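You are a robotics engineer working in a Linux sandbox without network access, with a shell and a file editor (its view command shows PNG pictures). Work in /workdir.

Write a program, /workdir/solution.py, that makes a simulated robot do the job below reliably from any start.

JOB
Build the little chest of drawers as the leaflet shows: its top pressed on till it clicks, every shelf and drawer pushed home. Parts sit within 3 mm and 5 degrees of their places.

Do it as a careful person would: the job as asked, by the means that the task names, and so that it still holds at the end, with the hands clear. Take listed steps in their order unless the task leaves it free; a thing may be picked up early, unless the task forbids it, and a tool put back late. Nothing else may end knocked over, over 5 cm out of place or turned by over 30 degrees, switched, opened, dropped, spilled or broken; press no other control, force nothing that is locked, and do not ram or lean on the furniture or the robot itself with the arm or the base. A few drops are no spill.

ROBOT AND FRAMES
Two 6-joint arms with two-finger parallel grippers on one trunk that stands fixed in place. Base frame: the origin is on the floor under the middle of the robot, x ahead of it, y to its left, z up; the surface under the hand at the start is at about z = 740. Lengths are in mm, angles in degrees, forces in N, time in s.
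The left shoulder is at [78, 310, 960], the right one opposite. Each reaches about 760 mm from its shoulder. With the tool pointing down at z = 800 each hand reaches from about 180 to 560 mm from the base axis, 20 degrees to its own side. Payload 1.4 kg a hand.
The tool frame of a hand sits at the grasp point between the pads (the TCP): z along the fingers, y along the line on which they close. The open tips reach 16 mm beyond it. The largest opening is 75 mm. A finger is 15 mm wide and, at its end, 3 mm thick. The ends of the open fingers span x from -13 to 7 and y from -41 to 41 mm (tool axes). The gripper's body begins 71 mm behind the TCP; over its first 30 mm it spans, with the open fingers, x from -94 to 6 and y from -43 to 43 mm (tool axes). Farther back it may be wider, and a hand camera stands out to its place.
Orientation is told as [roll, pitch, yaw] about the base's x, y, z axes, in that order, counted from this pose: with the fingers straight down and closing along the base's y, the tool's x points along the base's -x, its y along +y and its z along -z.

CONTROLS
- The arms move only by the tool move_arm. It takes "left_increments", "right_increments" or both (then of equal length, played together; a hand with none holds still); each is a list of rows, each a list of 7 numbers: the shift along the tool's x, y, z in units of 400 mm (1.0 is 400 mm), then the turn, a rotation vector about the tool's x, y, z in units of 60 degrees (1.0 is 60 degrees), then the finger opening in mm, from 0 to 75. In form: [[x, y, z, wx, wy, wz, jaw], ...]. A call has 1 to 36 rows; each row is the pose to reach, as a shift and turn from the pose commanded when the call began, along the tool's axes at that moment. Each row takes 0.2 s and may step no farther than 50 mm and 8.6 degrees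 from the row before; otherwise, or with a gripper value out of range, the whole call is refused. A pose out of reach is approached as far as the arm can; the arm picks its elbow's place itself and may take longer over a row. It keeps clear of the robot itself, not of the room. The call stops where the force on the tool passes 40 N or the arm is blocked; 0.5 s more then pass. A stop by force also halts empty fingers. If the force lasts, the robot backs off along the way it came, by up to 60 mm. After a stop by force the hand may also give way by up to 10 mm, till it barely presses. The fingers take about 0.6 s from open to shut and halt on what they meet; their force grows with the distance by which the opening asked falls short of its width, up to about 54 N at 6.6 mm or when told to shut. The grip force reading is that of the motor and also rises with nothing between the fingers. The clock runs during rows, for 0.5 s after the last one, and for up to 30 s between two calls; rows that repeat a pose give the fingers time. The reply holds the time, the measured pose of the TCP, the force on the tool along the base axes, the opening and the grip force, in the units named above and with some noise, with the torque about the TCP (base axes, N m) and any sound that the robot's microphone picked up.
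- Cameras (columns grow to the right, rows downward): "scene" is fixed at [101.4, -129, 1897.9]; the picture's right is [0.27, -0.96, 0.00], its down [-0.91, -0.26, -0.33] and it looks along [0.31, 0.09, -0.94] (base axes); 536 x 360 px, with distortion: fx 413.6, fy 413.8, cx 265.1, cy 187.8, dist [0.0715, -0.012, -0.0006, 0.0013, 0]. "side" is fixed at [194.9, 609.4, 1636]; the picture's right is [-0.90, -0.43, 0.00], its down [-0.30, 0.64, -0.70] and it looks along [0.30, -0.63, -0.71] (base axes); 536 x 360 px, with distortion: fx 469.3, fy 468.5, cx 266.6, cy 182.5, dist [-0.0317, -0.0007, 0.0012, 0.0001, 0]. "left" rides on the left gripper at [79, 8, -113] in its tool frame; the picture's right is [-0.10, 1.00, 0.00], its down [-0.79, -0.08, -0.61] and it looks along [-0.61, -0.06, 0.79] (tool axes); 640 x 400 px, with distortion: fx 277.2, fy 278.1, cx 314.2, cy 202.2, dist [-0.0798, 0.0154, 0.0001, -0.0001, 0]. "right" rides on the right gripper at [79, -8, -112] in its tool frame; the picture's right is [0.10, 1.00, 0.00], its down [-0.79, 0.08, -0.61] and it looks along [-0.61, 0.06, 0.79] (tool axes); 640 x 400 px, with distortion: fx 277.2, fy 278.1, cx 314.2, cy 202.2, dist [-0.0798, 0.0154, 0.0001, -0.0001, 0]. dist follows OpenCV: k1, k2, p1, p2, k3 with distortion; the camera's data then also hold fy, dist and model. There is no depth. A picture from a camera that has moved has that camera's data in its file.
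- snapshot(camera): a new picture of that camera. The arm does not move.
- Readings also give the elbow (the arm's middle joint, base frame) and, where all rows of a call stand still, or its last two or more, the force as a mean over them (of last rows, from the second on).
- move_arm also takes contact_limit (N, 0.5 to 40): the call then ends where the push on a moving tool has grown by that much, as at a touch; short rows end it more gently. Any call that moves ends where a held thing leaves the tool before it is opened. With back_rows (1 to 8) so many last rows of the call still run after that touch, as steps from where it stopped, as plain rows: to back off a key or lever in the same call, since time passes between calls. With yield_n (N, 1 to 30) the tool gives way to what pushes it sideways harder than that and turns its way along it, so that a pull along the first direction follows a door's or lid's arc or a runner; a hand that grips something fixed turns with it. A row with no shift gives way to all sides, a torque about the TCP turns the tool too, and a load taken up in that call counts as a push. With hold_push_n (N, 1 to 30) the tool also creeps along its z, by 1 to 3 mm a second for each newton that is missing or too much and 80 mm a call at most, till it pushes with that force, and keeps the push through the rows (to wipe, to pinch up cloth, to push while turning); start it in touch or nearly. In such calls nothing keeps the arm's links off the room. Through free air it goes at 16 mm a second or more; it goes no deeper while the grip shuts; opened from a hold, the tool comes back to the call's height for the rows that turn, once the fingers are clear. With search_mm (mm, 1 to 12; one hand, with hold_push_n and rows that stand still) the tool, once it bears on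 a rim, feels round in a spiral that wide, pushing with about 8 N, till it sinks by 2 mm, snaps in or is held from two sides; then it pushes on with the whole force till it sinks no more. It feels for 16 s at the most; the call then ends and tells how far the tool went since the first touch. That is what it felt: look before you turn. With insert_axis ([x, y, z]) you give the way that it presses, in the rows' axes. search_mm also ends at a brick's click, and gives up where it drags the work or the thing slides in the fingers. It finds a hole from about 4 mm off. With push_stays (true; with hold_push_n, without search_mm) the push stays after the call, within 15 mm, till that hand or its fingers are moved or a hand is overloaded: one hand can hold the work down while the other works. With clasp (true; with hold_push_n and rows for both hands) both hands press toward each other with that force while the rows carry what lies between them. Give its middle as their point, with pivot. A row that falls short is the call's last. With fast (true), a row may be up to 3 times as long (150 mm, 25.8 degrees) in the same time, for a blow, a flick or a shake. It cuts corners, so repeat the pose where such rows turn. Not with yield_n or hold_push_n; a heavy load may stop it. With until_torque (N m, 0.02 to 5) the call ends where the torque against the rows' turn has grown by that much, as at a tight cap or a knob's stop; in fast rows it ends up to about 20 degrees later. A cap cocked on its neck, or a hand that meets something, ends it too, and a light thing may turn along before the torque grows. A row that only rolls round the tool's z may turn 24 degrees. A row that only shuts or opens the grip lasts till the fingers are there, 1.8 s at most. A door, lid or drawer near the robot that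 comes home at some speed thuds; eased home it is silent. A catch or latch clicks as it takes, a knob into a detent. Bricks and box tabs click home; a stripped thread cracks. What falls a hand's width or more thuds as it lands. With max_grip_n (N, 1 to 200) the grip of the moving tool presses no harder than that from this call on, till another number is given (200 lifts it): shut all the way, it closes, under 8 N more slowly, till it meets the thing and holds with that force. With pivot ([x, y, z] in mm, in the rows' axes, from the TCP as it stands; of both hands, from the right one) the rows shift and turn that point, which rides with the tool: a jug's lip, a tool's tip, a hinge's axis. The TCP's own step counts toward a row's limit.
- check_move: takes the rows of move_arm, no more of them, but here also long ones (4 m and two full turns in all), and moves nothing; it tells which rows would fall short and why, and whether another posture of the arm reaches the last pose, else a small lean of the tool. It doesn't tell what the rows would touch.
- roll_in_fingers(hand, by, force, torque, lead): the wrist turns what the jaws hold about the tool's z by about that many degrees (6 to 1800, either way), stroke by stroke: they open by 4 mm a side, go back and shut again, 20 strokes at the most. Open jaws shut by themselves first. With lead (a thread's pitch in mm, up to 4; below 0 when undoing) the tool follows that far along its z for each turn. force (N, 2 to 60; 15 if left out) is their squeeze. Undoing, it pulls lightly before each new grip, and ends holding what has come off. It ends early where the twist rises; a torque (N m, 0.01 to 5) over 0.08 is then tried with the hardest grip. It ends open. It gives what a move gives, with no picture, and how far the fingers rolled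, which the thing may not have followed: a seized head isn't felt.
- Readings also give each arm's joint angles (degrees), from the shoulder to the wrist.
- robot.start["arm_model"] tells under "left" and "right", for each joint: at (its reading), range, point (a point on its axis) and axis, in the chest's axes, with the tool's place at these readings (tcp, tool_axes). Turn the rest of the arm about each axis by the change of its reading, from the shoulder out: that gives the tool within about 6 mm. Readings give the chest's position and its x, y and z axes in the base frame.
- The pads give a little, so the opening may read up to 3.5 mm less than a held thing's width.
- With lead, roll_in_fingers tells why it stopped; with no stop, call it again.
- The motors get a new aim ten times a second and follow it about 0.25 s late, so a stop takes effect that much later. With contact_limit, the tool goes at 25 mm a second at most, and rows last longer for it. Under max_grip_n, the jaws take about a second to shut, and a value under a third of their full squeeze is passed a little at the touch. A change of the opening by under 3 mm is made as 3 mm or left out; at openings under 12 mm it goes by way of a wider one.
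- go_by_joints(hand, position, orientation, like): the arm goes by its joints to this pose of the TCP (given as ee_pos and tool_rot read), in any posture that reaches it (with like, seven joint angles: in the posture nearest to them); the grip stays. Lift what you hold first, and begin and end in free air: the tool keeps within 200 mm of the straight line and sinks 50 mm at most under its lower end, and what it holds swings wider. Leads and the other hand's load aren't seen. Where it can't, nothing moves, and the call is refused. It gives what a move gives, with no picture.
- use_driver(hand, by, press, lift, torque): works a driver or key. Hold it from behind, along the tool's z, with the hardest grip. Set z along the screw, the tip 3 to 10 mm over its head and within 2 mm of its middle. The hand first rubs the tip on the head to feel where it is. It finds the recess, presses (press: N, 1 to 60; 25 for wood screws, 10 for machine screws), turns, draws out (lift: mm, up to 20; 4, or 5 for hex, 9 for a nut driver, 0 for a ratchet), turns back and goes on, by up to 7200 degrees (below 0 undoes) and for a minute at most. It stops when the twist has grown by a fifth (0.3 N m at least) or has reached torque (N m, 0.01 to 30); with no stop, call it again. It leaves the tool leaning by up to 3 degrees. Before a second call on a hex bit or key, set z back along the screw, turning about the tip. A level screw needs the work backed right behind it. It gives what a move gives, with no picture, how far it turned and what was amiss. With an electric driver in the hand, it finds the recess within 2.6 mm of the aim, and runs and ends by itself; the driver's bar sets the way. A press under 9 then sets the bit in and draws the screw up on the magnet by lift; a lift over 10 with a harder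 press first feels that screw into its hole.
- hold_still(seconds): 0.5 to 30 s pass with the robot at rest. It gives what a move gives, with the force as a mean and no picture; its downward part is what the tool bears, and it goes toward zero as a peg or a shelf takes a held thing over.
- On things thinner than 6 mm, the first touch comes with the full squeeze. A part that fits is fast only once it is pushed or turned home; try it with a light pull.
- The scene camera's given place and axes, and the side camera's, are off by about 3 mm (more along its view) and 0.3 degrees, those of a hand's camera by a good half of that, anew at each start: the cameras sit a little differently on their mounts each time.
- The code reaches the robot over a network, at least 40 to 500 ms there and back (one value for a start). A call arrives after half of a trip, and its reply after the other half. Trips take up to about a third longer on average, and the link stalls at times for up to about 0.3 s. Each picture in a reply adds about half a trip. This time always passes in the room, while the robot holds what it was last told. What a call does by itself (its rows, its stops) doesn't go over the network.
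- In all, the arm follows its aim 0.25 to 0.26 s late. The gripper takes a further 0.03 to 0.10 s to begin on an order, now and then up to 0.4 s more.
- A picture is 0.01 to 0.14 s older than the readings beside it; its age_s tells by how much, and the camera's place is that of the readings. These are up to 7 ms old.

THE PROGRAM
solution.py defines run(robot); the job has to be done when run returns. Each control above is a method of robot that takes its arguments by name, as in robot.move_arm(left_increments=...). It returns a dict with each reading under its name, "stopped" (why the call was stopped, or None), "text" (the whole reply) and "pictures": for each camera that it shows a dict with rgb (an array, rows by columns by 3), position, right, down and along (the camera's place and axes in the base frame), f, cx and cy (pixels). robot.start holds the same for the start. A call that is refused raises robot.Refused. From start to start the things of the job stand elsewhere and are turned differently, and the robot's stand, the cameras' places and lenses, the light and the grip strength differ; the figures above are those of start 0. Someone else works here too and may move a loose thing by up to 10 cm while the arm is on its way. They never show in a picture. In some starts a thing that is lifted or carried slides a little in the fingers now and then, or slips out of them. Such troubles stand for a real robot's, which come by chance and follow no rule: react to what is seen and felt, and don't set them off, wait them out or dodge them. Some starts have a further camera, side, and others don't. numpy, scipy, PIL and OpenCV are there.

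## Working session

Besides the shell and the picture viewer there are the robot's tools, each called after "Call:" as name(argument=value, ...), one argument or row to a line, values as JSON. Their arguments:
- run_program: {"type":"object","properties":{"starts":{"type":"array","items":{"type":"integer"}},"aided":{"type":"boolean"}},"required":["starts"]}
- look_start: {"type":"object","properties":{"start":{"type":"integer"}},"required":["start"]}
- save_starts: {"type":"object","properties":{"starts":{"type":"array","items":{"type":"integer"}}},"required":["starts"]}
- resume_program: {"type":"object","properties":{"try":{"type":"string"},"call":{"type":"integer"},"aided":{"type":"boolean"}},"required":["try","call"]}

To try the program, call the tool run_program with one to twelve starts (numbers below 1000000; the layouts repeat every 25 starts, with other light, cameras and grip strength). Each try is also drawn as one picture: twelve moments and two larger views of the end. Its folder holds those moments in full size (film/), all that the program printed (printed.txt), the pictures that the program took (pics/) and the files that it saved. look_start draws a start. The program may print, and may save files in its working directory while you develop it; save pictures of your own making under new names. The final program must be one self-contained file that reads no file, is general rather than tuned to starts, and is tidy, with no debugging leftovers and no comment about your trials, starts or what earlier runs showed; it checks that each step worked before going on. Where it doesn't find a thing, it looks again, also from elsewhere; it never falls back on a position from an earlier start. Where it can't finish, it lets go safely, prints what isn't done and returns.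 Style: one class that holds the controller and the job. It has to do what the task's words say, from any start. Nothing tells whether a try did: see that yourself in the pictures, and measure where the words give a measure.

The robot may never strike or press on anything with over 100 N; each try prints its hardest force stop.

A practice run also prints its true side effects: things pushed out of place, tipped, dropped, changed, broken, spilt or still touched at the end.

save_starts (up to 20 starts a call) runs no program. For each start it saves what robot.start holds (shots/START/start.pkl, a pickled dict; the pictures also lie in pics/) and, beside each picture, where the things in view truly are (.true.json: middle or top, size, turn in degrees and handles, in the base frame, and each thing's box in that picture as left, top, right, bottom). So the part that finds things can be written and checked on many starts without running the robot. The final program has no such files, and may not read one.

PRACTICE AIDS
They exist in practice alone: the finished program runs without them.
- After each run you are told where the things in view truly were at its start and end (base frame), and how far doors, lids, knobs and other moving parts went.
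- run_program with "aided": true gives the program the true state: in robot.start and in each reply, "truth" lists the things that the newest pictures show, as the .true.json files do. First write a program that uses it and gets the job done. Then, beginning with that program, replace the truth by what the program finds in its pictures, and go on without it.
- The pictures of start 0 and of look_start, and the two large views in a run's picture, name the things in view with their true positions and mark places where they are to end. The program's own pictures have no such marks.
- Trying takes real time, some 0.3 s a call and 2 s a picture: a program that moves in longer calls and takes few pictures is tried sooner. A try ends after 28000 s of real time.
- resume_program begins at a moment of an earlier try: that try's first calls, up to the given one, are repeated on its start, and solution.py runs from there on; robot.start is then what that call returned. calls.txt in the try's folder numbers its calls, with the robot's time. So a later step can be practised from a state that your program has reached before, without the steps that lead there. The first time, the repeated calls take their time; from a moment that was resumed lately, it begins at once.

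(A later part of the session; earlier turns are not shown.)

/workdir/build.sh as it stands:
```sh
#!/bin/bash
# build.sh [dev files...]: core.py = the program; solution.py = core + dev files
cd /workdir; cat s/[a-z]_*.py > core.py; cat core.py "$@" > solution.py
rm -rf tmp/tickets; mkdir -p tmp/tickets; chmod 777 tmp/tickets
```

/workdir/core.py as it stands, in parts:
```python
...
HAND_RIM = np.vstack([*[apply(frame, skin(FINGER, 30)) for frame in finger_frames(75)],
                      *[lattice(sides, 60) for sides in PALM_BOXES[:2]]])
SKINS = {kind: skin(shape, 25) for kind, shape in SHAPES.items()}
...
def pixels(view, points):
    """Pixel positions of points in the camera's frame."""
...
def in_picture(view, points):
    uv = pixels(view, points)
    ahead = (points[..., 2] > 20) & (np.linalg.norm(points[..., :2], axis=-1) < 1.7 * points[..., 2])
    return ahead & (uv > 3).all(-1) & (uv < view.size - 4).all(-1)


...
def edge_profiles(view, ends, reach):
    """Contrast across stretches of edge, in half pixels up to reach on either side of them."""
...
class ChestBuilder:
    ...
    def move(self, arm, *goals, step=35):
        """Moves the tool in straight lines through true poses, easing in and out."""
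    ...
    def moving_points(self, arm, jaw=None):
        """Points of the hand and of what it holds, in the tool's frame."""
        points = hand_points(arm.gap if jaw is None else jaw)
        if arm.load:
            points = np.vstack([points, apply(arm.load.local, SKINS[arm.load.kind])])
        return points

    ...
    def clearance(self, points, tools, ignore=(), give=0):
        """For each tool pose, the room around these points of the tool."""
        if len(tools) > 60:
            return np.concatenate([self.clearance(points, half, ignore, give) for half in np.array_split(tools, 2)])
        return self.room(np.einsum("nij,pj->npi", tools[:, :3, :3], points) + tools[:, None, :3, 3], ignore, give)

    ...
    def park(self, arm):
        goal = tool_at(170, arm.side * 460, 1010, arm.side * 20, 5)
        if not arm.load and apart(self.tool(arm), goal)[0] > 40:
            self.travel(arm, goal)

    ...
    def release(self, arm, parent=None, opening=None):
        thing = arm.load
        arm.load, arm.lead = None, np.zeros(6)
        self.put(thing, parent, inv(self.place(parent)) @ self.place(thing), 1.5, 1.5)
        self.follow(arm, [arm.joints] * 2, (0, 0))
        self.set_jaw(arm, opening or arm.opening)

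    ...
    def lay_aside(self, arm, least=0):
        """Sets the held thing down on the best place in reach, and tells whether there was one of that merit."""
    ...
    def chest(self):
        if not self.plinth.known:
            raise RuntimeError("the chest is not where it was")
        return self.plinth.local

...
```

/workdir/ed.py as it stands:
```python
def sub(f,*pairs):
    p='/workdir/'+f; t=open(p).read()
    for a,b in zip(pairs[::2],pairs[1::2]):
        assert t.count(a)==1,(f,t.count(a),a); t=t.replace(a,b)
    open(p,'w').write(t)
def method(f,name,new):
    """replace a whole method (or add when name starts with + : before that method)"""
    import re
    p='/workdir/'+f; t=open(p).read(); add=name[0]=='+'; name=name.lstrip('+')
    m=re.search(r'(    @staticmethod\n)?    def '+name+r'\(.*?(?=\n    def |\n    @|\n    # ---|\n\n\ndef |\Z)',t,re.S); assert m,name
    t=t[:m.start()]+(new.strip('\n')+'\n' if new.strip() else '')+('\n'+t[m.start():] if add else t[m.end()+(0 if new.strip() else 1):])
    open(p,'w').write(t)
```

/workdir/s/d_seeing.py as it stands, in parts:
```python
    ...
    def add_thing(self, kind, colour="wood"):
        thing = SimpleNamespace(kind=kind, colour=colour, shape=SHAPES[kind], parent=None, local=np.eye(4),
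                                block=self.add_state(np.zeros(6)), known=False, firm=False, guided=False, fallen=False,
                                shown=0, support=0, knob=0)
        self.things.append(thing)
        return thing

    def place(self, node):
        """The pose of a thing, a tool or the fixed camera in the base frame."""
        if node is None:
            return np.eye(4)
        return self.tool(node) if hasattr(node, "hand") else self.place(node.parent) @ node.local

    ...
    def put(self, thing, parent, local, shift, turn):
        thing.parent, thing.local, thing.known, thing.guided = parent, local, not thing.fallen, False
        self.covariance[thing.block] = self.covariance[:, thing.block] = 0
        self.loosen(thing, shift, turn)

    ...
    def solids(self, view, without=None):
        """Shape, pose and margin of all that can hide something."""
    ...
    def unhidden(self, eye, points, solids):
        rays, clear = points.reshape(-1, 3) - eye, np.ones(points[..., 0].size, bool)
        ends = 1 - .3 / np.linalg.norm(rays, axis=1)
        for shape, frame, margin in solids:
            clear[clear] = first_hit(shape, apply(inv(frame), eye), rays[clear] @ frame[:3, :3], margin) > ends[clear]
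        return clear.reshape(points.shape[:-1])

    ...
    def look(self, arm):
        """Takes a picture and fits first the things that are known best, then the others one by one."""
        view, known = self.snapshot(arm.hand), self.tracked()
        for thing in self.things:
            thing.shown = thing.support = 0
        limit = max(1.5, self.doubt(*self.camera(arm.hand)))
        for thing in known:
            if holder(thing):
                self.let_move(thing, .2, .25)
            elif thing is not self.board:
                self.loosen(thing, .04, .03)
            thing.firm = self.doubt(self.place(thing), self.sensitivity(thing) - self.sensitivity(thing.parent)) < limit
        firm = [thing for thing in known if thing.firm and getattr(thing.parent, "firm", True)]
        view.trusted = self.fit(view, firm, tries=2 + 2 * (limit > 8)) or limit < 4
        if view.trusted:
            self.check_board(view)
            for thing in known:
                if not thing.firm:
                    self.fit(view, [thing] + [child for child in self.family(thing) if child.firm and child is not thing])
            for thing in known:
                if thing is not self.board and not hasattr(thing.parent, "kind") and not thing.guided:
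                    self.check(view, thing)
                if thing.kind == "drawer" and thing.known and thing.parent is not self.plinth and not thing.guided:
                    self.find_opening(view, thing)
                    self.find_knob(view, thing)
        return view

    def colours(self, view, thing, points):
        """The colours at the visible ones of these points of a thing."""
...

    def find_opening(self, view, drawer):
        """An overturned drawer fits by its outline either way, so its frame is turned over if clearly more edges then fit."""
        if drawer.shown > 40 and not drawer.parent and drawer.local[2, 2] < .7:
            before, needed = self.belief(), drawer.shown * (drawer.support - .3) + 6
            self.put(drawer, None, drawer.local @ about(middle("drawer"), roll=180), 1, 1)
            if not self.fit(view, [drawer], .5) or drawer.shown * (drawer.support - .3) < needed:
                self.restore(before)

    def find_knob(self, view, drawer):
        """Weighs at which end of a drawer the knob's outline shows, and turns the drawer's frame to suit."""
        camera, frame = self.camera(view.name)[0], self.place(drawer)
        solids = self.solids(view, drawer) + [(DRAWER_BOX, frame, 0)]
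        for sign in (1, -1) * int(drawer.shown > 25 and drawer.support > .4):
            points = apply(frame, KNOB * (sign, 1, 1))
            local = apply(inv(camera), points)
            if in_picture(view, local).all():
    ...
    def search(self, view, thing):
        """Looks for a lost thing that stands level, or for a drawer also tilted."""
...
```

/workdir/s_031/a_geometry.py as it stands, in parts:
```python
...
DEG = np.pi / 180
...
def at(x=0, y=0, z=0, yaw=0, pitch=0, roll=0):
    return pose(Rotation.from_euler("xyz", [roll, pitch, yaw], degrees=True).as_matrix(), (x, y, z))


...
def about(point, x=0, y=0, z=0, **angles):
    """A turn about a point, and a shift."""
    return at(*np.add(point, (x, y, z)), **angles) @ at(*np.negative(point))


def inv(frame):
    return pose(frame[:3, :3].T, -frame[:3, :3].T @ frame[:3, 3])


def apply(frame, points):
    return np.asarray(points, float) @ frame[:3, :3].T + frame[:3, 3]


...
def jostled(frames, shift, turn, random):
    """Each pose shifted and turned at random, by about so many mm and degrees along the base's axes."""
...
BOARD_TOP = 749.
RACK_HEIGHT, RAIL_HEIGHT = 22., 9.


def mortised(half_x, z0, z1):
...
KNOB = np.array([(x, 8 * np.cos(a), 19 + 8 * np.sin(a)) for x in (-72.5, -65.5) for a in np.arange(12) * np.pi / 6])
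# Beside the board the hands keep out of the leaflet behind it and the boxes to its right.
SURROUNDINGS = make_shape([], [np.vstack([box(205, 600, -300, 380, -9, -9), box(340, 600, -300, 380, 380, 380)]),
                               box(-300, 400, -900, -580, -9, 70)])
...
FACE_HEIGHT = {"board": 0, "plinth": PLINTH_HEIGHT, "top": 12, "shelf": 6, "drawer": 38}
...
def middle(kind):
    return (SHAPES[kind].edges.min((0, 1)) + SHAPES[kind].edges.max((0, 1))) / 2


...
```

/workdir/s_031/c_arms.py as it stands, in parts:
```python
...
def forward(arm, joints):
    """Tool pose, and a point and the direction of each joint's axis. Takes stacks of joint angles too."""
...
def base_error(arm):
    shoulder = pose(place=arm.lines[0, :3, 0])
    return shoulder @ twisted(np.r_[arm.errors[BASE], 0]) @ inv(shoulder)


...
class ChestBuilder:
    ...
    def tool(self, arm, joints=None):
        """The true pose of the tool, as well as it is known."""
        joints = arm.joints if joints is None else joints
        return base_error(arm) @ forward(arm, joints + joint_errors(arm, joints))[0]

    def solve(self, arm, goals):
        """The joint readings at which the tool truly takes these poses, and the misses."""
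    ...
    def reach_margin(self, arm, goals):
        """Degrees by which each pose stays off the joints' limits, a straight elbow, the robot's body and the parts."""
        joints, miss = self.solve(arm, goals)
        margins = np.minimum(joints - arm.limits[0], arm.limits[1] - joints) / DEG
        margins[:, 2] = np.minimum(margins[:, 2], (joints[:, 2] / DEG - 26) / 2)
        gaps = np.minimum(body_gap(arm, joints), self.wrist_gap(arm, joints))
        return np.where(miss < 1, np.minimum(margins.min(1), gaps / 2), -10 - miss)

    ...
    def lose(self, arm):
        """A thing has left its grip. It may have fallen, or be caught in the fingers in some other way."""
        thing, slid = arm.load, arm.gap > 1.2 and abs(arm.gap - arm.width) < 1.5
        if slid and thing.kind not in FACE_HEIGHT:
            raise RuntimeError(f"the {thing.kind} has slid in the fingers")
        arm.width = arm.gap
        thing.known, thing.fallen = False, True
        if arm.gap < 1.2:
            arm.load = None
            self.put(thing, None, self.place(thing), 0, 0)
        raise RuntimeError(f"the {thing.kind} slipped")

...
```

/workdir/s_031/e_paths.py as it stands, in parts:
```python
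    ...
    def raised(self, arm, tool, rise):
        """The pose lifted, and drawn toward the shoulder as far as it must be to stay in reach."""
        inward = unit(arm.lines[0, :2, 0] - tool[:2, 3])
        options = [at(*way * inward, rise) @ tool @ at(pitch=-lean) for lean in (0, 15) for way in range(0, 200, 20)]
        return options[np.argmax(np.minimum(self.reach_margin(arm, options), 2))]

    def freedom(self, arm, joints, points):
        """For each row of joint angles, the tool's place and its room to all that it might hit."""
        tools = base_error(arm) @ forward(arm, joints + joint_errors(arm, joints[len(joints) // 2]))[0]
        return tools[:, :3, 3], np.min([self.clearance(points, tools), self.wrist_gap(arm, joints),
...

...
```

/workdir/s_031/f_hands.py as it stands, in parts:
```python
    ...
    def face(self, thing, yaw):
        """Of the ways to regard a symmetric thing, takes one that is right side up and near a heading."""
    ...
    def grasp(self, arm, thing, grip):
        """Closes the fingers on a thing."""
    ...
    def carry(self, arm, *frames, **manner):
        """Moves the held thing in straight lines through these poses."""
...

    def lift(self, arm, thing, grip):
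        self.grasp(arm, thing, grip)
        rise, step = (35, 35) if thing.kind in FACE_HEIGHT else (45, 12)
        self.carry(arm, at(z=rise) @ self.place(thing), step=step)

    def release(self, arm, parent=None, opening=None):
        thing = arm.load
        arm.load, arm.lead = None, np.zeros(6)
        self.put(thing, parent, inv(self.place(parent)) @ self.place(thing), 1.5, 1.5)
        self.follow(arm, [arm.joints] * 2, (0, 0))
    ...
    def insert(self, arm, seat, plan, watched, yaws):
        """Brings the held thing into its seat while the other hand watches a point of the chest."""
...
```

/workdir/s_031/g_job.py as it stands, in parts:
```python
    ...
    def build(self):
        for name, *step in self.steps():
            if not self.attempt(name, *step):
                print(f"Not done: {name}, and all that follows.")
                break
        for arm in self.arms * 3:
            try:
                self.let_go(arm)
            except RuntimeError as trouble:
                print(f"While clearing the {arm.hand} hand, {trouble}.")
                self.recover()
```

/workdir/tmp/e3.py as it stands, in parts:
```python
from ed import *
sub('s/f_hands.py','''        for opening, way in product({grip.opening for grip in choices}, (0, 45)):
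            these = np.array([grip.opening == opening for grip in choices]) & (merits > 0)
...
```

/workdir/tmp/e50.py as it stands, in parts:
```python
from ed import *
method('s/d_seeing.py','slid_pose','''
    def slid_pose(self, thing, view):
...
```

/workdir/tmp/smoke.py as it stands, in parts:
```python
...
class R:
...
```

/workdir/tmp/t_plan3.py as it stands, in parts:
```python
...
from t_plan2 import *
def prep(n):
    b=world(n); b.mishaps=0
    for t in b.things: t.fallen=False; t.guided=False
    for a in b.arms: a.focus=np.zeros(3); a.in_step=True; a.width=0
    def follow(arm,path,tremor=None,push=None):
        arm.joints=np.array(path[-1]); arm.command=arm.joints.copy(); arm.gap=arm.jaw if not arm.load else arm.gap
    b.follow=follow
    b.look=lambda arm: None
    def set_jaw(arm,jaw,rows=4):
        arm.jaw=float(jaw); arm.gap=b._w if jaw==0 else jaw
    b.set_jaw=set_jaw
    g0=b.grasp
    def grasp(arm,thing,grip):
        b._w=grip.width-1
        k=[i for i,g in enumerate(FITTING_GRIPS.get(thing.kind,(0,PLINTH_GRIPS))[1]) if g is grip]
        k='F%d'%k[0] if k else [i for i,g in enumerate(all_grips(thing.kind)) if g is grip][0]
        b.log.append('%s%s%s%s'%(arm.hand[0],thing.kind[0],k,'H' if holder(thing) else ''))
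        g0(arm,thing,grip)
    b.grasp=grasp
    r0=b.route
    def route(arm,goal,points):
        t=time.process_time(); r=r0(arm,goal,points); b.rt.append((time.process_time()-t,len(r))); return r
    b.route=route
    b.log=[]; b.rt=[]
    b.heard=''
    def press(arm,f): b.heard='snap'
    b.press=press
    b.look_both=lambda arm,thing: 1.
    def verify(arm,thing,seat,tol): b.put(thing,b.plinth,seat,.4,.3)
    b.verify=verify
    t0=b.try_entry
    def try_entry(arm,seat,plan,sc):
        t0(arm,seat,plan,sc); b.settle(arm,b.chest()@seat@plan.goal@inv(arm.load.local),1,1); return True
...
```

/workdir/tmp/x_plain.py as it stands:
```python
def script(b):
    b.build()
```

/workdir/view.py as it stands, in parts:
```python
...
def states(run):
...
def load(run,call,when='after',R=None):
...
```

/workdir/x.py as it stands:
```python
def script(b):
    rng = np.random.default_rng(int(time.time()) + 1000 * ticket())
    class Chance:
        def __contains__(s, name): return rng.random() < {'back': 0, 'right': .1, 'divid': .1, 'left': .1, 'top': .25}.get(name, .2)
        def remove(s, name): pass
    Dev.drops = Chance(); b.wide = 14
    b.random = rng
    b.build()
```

```bash
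cd /workdir && cp s/e_paths.py tmp/e_paths_031.py && cat > tmp/e51.py <<'E'
from ed import *
method('s/e_paths.py','route','''
    def hazard(self, arm, joints):
        """For rows of joint angles, how far a load would fall, the more so where it might land out of reach."""
        if not (arm.load and self.top.parent is self.plinth):
            return np.zeros(joints.shape[:-1])
        places = apply(inv(self.board.local) @ base_error(arm), forward(arm, joints)[0][..., :3, 3])
        return places[..., 2] / 100 * (1 + ((places[..., 0] - LANE) / 60) ** 2)

    def road_map(self, arm, goal, points):
        """Joint angles: the start, the goal, both lifted, and free detours, some of them over the board's near half."""
        start = self.tool(arm)
        lifted = [self.raised(arm, tool, rise) for tool in (start, goal) for rise in (30, 70, 120, 180, 250)]
        nodes = np.vstack([arm.joints, self.solve(arm, [goal])[0], self.solve(arm, lifted)[0]])
        detours = nodes[0] + self.random.random((150, 1)) * (nodes[1] - nodes[0])
        sets = [np.clip(detours + self.random.normal((0, -20, 0, 0, 0, 0), 20, (150, 6)) * DEG, *arm.limits * .97)]
        if self.hazard(arm, nodes[0]):
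            tools = jostled(base_error(arm) @ forward(arm, detours)[0], 0, (12, 12, 40), self.random)
            tools[:, 0, 3] = self.board.local[0, 3] + LANE + self.random.uniform(-70, 30, 150)
            tools[:, 2, 3] = BOARD_TOP + self.random.uniform(90, 240, 150)
            sets.append(self.solve(arm, tools)[0])
        for detours in sets:
            places, free = self.freedom(arm, detours, points)
            nodes = np.vstack([nodes, detours[(free > 28) & (places[:, 2] < 1150) & (places[:, 0] > 170)][:35]])
        return nodes

    def route(self, arm, goal, points):
        """The corners of a short free way through joint space, from a road map that is checked as needed."""
        nodes = self.road_map(arm, goal, points)
        ends, end_rooms = map(np.concatenate, zip(*[self.freedom(arm, nodes[k:k + 1], points) for k in (0, 1)]))
        lengths = np.linalg.norm((nodes[:, None] - nodes) * (1, 1, 1, .6, .6, .4), axis=2) + .1
        costs = lengths * (1 + sum(self.hazard(arm, nodes[:, None] * share + nodes * (1 - share)) for share in (.2, .5, .8)))
        rooms = np.full(lengths.shape, np.inf)
        for margin in (25, 14, 6):
            while True:
                before = dijkstra(costs * (rooms >= margin), indices=0, return_predecessors=True)[1]
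                chain = [1]
                while chain[0] > 0:
                    chain.insert(0, before[chain[0]])
                if chain[0] < 0:
                    break
                unchecked = [(a, b) for a, b in zip(chain, chain[1:]) if rooms[a, b] == np.inf]
                if not unchecked:
                    return nodes[chain]
                a, b = unchecked[0]
                places, free = self.freedom(arm, np.linspace(nodes[a], nodes[b], int(lengths[a, b] * 30) + 2), points)
                needed = (end_rooms - 3 + .08 * np.linalg.norm(places[:, None] - ends, axis=2)).min(1)
                rooms[a, b] = rooms[b, a] = np.where(free < needed, free, 40).min()
        raise RuntimeError(f"the {arm.hand} arm finds no free way")
''')
sub('s/a_geometry.py','RACK_HEIGHT, RAIL_HEIGHT = 22., 9.\n','RACK_HEIGHT, RAIL_HEIGHT = 22., 9.\nLANE = -70.  # the line along the board that keeps clear of both the chest and the table\'s edge\n',
 'SURROUNDINGS = make_shape','''DRAWER_RIM = np.vstack([np.linspace((-50.3, -22.5, 38), (53.2, -22.5, 38), 9), [(53.2, 0, 38)],
                        np.linspace((53.2, 22.5, 38), (-50.3, 22.5, 38), 9), [(-50.3, 0, 38)]])
SURROUNDINGS = make_shape''')
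sub('s/a_geometry.py','''# Beside the board the hands keep out of the leaflet behind it and the boxes to its right.
DRAWER_RIM''','DRAWER_RIM','SURROUNDINGS = make_shape','# Beside the board the hands keep out of the leaflet behind it and the boxes to its right.\nSURROUNDINGS = make_shape')
method('s/f_hands.py','lift','''
    def lift(self, arm, thing, grip):
        """Takes a thing up. A panel goes so high that it clears the rack even if it slides in the fingers."""
        self.grasp(arm, thing, grip)
        rises = [35] if thing.kind in FACE_HEIGHT else [45, 100, 80, 60]
        reached = self.reach_margin(arm, [at(z=rise) @ self.tool(arm) for rise in rises]) > 0
        rise = max(np.array(rises)[reached], default=rises[0])
        self.carry(arm, at(z=rise) @ self.place(thing), step=35 if thing.kind in FACE_HEIGHT else 15)
''')
method('s/d_seeing.py','find_opening','''
    def find_opening(self, view, drawer):
        """A drawer's outline fits either way up. Its frame is turned over if a close view shows the rim on the other face."""
        camera, frame = self.camera(view.name)[0], self.place(drawer)
        eye = apply(inv(frame), camera[:3, 3]) - middle("drawer")
        flip = about(middle("drawer"), roll=180)
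        rim = apply(frame if eye[2] > 0 else frame @ flip, np.stack([DRAWER_RIM, np.roll(DRAWER_RIM, 1, 0)], 1))
        local, facing = apply(inv(camera), rim), (abs(eye[2]) - 19) / np.linalg.norm(eye)
        seen = (in_picture(view, local) & self.unhidden(camera[:3, 3], rim, self.solids(view, drawer))).all(1)
        if drawer.support > .28 and seen.sum() > 9 and facing > .25 and np.linalg.norm(eye) < 170 + 200 * facing:
            contrast = edge_profiles(view, pixels(view, local[seen]), 1).max(1)
            score = np.mean(contrast / (contrast + .05))
            if score < .5 if eye[2] > 0 else score > .7:
                self.put(drawer, drawer.parent, drawer.local @ flip, 1, 1)
''')
sub('s/d_seeing.py','''                    self.find_opening(view, thing)
                    self.find_knob(view, thing)
''','''                    self.find_knob(view, thing)
                    if thing.tumbled:
                        self.find_opening(view, thing)
''','guided=False, fallen=False,\n                                shown=0','guided=False, fallen=False,\n                                tumbled=False, shown=0')
sub('s/c_arms.py','thing.known, thing.fallen = False, True','thing.known, thing.fallen, thing.tumbled, thing.knob = False, True, True, 0')
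sub('s/f_hands.py','''        thing.fallen = False
        self.put(thing, None, self.fallen_pose''','''        thing.fallen, thing.tumbled, thing.knob = False, True, 0
        self.put(thing, None, self.fallen_pose''')
sub('s/c_arms.py','thing.known, thing.fallen, thing.tumbled, thing.knob = False, True, True, 0','thing.known, thing.fallen = False, True')
sub('tmp/t_plan3.py',"t.guided=False\n","t.guided=False; t.tumbled=False\n",
"b.rt.append((time.process_time()-t,len(r))); return r","""b.rt.append((time.process_time()-t,len(r)))
        if arm.load and arm.load.kind in ('drawer','shelf') and SHOW:
            q=np.vstack([np.linspace(p,q,8) for p,q in zip(r,r[1:])]); P=apply(inv(b.board.local),forward(arm,q)[0][:,:3,3]); k=P[:,2].argmax()
            if arm.hand=='right' or len(r)>2: print('  ',arm.hand[0],arm.load.kind[0],len(r),P[0].astype(int),'top',P[k].astype(int),'u',P[:,0].min().astype(int),P[:,0].max().astype(int),'hz %.1f'%b.hazard(arm,q).max(),'%.1fs'%b.rt[-1][0])
        return r""",
"def prep(n):","import os; SHOW=os.environ.get('SHOW')\ndef prep(n):",
"    b.grasp=grasp\n","""    b.grasp=grasp
    l0=b.lift
    def lift(arm,thing,grip):
        z=b.place(thing)[2,3]; l0(arm,thing,grip)
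        if thing.kind not in FACE_HEIGHT: b.log.append('^%.0f'%(b.place(thing)[2,3]-z))
    b.lift=lift
""")
E
PYTHONPATH=$PYTHONPATH:. python tmp/e51.py; ./build.sh; (SHOW=1 python tmp/t_plan3.py 0 > tmp/o1.txt 2>&1 &) ; SHOW=1 python tmp/t_plan3.py 18 > tmp/o2.txt 2>&1; sleep 10; cat tmp/o1.txt tmp/o2.txt
```

```text
   l s 3 [-100  142   57] top [-100  142   87] u -100 25 hz 2.2 0.4s
   l s 3 [-100  228   57] top [-75 302  77] u -100 25 hz 2.2 0.4s
   l s 3 [-100  314   57] top [-100  314   87] u -100 25 hz 2.2 0.3s
   l s 3 [-100  399   57] top [-100  399   87] u -100 25 hz 2.2 0.4s
   r d 4 [ -79 -342   65] top [-109  -10  239] u -109 -49 hz 3.4 6.9s
   r d 6 [ 141 -159   70] top [-111  -80  214] u -111 141 hz 13.7 8.0s
   l d 4 [-115 -105   62] top [-187 -138  204] u -187 -66 hz 9.8 2.8s
   r d 5 [ 111 -330   65] top [-128   41  212] u -128 111 hz 6.7 5.5s
   r d 6 [  85 -245   65] top [-85 -31 285] u -91 85 hz 5.1 11.2s
   r d 4 [-152 -309   69] top [-139   -6  175] u -152 -67 hz 4.1 8.2s
18 b [415 -50] site [ 85 -10] -50 ltF0|rpF0|lrF0^100|ldF0^100|llF0^100|lb0^100rbF0H|rtF2|ls0lsF0|ls0lsF0|ls0lsF0|ls0lsF0|rd22ldF0|rd52ldF0|ldF1|rd22ldF0|rd0ldF0|rd24ldF0|| routes 107 max 11.2s 91s
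```

```bash
cd /workdir && cat tmp/o1.txt; cat > tmp/e52.py <<'E'
from ed import *
sub('s/e_paths.py','''        costs = lengths * (1 + sum(self.hazard(arm, nodes[:, None] * share + nodes * (1 - share)) for share in (.2, .5, .8)))
        rooms = np.full(lengths.shape, np.inf)
''','''        costs, rooms = lengths.copy(), np.full(lengths.shape, np.inf)
        for share in (.2, .5, .8) * self.passing_chest(arm):
            tools = base_error(arm) @ forward(arm, nodes[:, None] * share + nodes * (1 - share))[0]
            u, height = (inv(self.board.local) @ tools)[..., ::2, 3].transpose(2, 0, 1)
            costs += lengths * height / 100 * (1 + ((u - LANE) / 60) ** 2)
            local = inv(self.chest()) @ tools
            rim = np.vstack([HAND_RIM[::2], points[-len(SKINS[arm.load.kind])::6]])
            rim = np.abs(rim @ local[..., :3, :3].swapaxes(-1, -2) + local[..., None, :3, 3])
            costs[(rim < (85, 100, 185)).all(-1).any(-1)] *= 3
''','''        if self.hazard(arm, nodes[0]):''','''        if self.passing_chest(arm):''')
method('s/e_paths.py','hazard','''
    def passing_chest(self, arm):
        """Whether a load might fall behind the chest. It is then carried low along the lane."""
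        return bool(arm.load) and self.top.parent is self.plinth
''')
E
PYTHONPATH=$PYTHONPATH:. python tmp/e52.py; sed -i "s/,'hz %.1f'%b.hazard(arm,q).max()//" tmp/t_plan3.py; ./build.sh; (SHOW=1 python tmp/t_plan3.py 0 > tmp/o1.txt 2>&1 &) ; SHOW=1 python tmp/t_plan3.py 18 > tmp/o2.txt 2>&1; sleep 10; cat tmp/o1.txt tmp/o2.txt
```

```text
   l s 3 [-145  314   56] top [-93 178 132] u -145 -65 hz 1.5 0.3s
   r d 5 [ -28 -408   65] top [ -75 -214  238] u -130 -24 hz 4.8 9.3s
   r d 5 [  84 -159   65] top [-132  122  244] u -132 84 hz 5.1 9.6s
   r d 6 [ -81 -123   65] top [-81 -63 237] u -108 -74 hz 3.0 19.1s
   r d 5 [  90 -414   65] top [-59 -45 264] u -118 90 hz 5.4 5.2s
   r d 7 [  85 -244   65] top [-65  68 304] u -94 86 hz 7.4 10.3s
   r d 6 [ -74 -244   65] top [-47  51 285] u -90 -40 hz 3.3 16.0s
0 b [ 465 -150] site [63 49] -45 ltF2|rpF0|lrF0^100|ldF0^100|llF0^100|lb0^100rbF0H|rtF2|lsF2|lsF2|lsF2|lsF2|rd0ldF0|rd0ldF0|rd0ldF0|rd4ldF0|rd0ldF0|rd0ldF0|| routes 102 max 19.1s 116s
   l s 3 [-145  314   56] top [-93 178 132] u -145 -65 0.3s
   r d 5 [ -28 -408   65] top [ -75 -214  238] u -130 -24 1.8s
   r d 5 [  84 -159   65] top [-132  122  244] u -132 84 1.1s
   r d 6 [ -81 -123   65] top [-81 -63 237] u -108 -74 2.9s
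   r d 5 [  90 -414   65] top [-59 -45 264] u -118 90 0.8s
   r d 7 [  85 -244   65] top [-65  68 304] u -94 86 1.5s
   r d 6 [ -74 -244   65] top [-47  51 285] u -90 -40 2.1s
0 b [ 465 -150] site [63 49] -45 ltF2|rpF0|lrF0^100|ldF0^100|llF0^100|lb0^100rbF0H|rtF2|lsF2|lsF2|lsF2|lsF2|rd0ldF0|rd0ldF0|rd0ldF0|rd4ldF0|rd0ldF0|rd0ldF0|| routes 102 max 2.9s 56s
   l s 3 [-100  142   57] top [-100  142   87] u -100 25 0.4s
   l s 3 [-100  228   57] top [-75 302  77] u -100 25 0.4s
   l s 3 [-100  314   57] top [-100  314   87] u -100 25 0.4s
   l s 3 [-100  399   57] top [-100  399   87] u -100 25 0.4s
   r d 4 [ -79 -342   65] top [-109  -10  239] u -109 -49 1.6s
   r d 6 [ 141 -159   70] top [-111  -80  214] u -111 141 0.5s
   l d 4 [-115 -105   62] top [-187 -138  204] u -187 -66 1.6s
   r d 5 [ 111 -330   65] top [-128   41  212] u -128 111 1.6s
   r d 6 [  85 -245   65] top [-85 -31 285] u -91 85 1.6s
   r d 4 [-152 -309   69] top [-139   -6  175] u -152 -67 1.3s
18 b [415 -50] site [ 85 -10] -50 ltF0|rpF0|lrF0^100|ldF0^100|llF0^100|lb0^100rbF0H|rtF2|ls0lsF0|ls0lsF0|ls0lsF0|ls0lsF0|rd22ldF0|rd52ldF0|ldF1|rd22ldF0|rd0ldF0|rd24ldF0|| routes 107 max 4.0s 55s
```

```bash
cd /workdir && python - <<'E'
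import re,glob,numpy as np
rows=[]
for f in sorted(glob.glob('runs/033*/log.txt')+glob.glob('runs/024*/log.txt')):
    L=open(f).read().split('\n')
    for i,l in enumerate(L):
        m=re.search(r'DROP (\w+) (\[.*?\])',l)
        if m and m[1][0] in 'byr' and len(m[1])==2:
            p=np.array(eval(m[2])); q=None
            for k in L[i+1:i+200]:
                n=re.search(r'grip \w '+m[1]+r' .* at (\[.*?\]) \S+ up (\[.*\])',k)
                if n: q=np.array(eval(n[1])); up=eval(n[2]); break
            rows.append((p[2]-749,None if q is None else (q-p)[:2].round(),None if q is None else up[2]))
for r in sorted(rows,key=lambda r:r[0]): print('%.0f'%r[0],r[1],r[2],end=' | ')
E
```

```text
41 [2. 1.] 1.0 | 43 [-1.  0.] 1.0 | 44 [0. 1.] 1.0 | 46 [8. 4.] 1.0 | 46 [11.  3.] 1.0 | 46 [7. 8.] 1.0 | 49 [0. 0.] 1.0 | 58 [-1. -1.] 1.0 | 61 [1. 1.] 1.0 | 61 [-2.  4.] 1.0 | 76 [1. 1.] 1.0 | 87 [ 2. -2.] 1.0 | 100 [ 3. -0.] 1.0 | 108 [-11. -24.] 1.0 | 114 [ 3. -7.] 1.0 | 120 [2. 3.] 0.9 | 189 [-1.  3.] 1.0 | 191 [0. 2.] 1.0 | 226 [-77.  12.] 0.8 | 257 None None | 264 None None | 265 None None | 
```

```bash
cd /workdir && cat > tmp/e53.py <<'E'
from ed import *
sub('s/a_geometry.py','LANE = -70.','LANE = -120.')
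sub('s/e_paths.py','self.random.uniform(-70, 30, 150)','self.random.uniform(-45, 25, 150)','self.random.uniform(90, 240, 150)','self.random.uniform(90, 200, 150)')
E
PYTHONPATH=$PYTHONPATH:. python tmp/e53.py; ./build.sh; (SHOW=1 python tmp/t_plan3.py 0 3 > tmp/o1.txt 2>&1 &) ; SHOW=1 python tmp/t_plan3.py 18 7 > tmp/o2.txt 2>&1; sleep 10; cat tmp/o1.txt tmp/o2.txt | grep -v "l s"
```

```text
   r d 6 [ -28 -408   65] top [-161   36  156] u -161 -28 0.9s
   r d 5 [  84 -159   65] top [-141 -118  178] u -147 84 0.9s
   r d 4 [ -81 -123   65] top [-136   -2  114] u -145 -81 1.2s
   r d 4 [  90 -414   65] top [-161  -11  146] u -161 90 0.6s
   r d 7 [  85 -244   65] top [ -72 -245  186] u -161 86 2.1s
   r d 5 [ -74 -244   65] top [-162   57  173] u -162 -74 2.2s
0 b [ 465 -150] site [63 49] -45 ltF2|rpF0|lrF0^100|ldF0^100|llF0^100|lb0^100rbF0H|rtF2|lsF2|lsF2|lsF2|lsF2|rd0ldF0|rd0ldF0|rd0ldF0|rd4ldF0|rd0ldF0|rd0ldF0|| routes 102 max 2.2s 52s
   r d 4 [ -44 -329   65] top [-154   54  178] u -154 -44 0.5s
   r d 5 [  88 -192   65] top [-163    4  138] u -163 88 1.0s
   l d 3 [-128  138   68] top [-125  167  105] u -132 -51 0.7s
   r d 5 [-154 -401   65] top [-137   26  284] u -154 -106 0.9s
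   l d 3 [-128  138   68] top [-145  160  116] u -145 -100 0.7s
   r d 5 [  48 -385   65] top [-118 -184  171] u -167 48 0.5s
   l d 5 [-121  -78   62] top [-116  -59  189] u -163 -100 1.5s
   r d 5 [ 171 -357   65] top [ -67 -347  161] u -162 171 0.7s
   l d 3 [-128  191   68] top [-53 219 147] u -133 -53 0.4s
3 b [ 465 -100] site [63 39] -45 ltF2|rpF0|lrF0^100|ldF0^100|llF0^100|lb0^100rbF0H|rtF6|lsF2|lsF2|lsF2|lsF2|rd16ldF0|rd9ld1ldF0|rd9ld1ldF0|rd0ldF0|ldF0|rd4ldF0|| routes 103 max 2.1s 48s
   r d 5 [ -79 -342   65] top [-140   99  179] u -140 -58 2.5s
   r d 7 [ 141 -159   70] top [-111 -120  156] u -158 141 0.7s
   l d 4 [-115 -105   62] top [-187 -138  204] u -187 -66 1.6s
   r d 5 [ 111 -330   65] top [-137   10  189] u -137 111 1.6s
   r d 5 [  85 -245   65] top [-101  -92  170] u -153 85 1.2s
   r d 4 [-152 -309   69] top [-130 -116   98] u -162 -97 0.6s
18 b [415 -50] site [ 85 -10] -50 ltF0|rpF0|lrF0^100|ldF0^100|llF0^100|lb0^100rbF0H|rtF2|ls0lsF0|ls0lsF0|ls0lsF0|ls0lsF0|rd22ldF0|rd52ldF0|ldF1|rd22ldF0|rd0ldF0|rd24ldF0|| routes 107 max 4.1s 56s
   r d 4 [-174 -347   70] top [ -81 -203  105] u -174 -40 1.3s
   r d 4 [ 141 -159   70] top [-148  -20  158] u -148 141 0.5s
   l d 4 [-170 -116   70] top [-145   28  152] u -170 -40 1.9s
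   r d 6 [  85 -414   65] top [-138 -227  170] u -145 85 0.8s
   r d 6 [  86 -294   65] top [-127  -71  198] u -143 87 1.2s
   r d 5 [ -74 -245   65] top [-149  -57  140] u -149 -74 1.5s
   l d 3 [-113  198   68] top [-15 179 147] u -113 -15 0.4s
7 b [415 -50] site [ 85 -10] -50 ltF0|rpF0|lrF0^100|ldF0^100|llF0^100|lb0^100rbF0H|rtF2|ls0lsF0|ls0lsF0|ls0lsF0|ls0lsF0|rd50ldF0|rd52ldF0|ld52ldF0|rd0ldF0|rd0ldF0|rd0ldF0|| routes 109 max 1.9s 54s
```

```bash
cd /workdir && sed -i 's/^LANE = -120\./LANE = -105./' s/a_geometry.py && cat > tmp/e54.py <<'E'
from ed import *
method('s/g_job.py','let_go','''
    def let_go(self, arm, patient):
        """Takes a hand away. What it holds is put down or, failing that, lowered as far as there is room and let go."""
        if arm.load and patient:
            self.lay_aside(arm)
        elif arm.load:
            tools = np.array([at(z=-way) @ self.tool(arm) for way in range(0, 300, 5)])
            room = np.minimum(self.clearance(self.moving_points(arm), tools) - 2, self.reach_margin(arm, tools))
            self.move(arm, tools[max((np.minimum.accumulate(room) > 0).sum() - 1, 0)], step=15)
            self.release(arm, opening=75)
            self.move(arm, self.tool(arm) @ at(z=-50), step=20)
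        self.park(arm)
''')
sub('s/g_job.py','''        for arm in self.arms * 3:
            try:
                self.let_go(arm)
''','''        for patient, arm in product((True, True, False, False), self.arms):
            try:
                self.let_go(arm, patient)
''')
E
PYTHONPATH=$PYTHONPATH:. python tmp/e54.py; ./build.sh; cat > tmp/op.py <<'E'
import sys; sys.path.insert(0,'/workdir')
from view import *
import collections
C=collections.Counter()
for run in sys.argv[1:]:
    R=states(run)
    for s in R:
        if s['cam']=='scene': continue
        st=pickle.loads(s['after'])
        ks=[k for k,d in enumerate(st['drawers']) if d.known and d.shown>20 and d.parent is not st['plinth'] and not d.guided]
        if not ks or (s['call']%2 and '2139' not in run): continue
        b,v,_=load(run,s['call'],R=R)
        for k in ks:
            d=b.drawers[k]; d.fallen=False; L=d.local; b.find_opening(v,d)
            if d.local is not L: print(run,s['call'],k,'flipped, support %.2f'%d.support); C['flip']+=1; continue
            C['kept']+=1; d.local=L=L@about(middle('drawer'),roll=180); b.find_opening(v,d); C['back' if d.local is not L else 'undecided']+=1
print(C)
E
python tmp/op.py 033_start2139 033_start2126 033_start2131 033_start2143 031_start2102 031_start2105 031_start2109 031_start2119
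```

```text
033_start2139 575 1 flipped, support 0.34
033_start2139 577 1 flipped, support 0.35
033_start2139 583 1 flipped, support 0.33
033_start2139 589 1 flipped, support 0.32
033_start2139 592 1 flipped, support 0.46
033_start2139 594 1 flipped, support 0.47
Counter({'kept': 2423, 'undecided': 2150, 'back': 273, 'flip': 6})
```

```bash
cd /workdir && cp tmp/x_plain.py x.py && ./build.sh dev.py x.py && python tmp/smoke.py 2>&1 | tail -3; rm -rf tmp/tickets/*
```

```text
smoke ok
```

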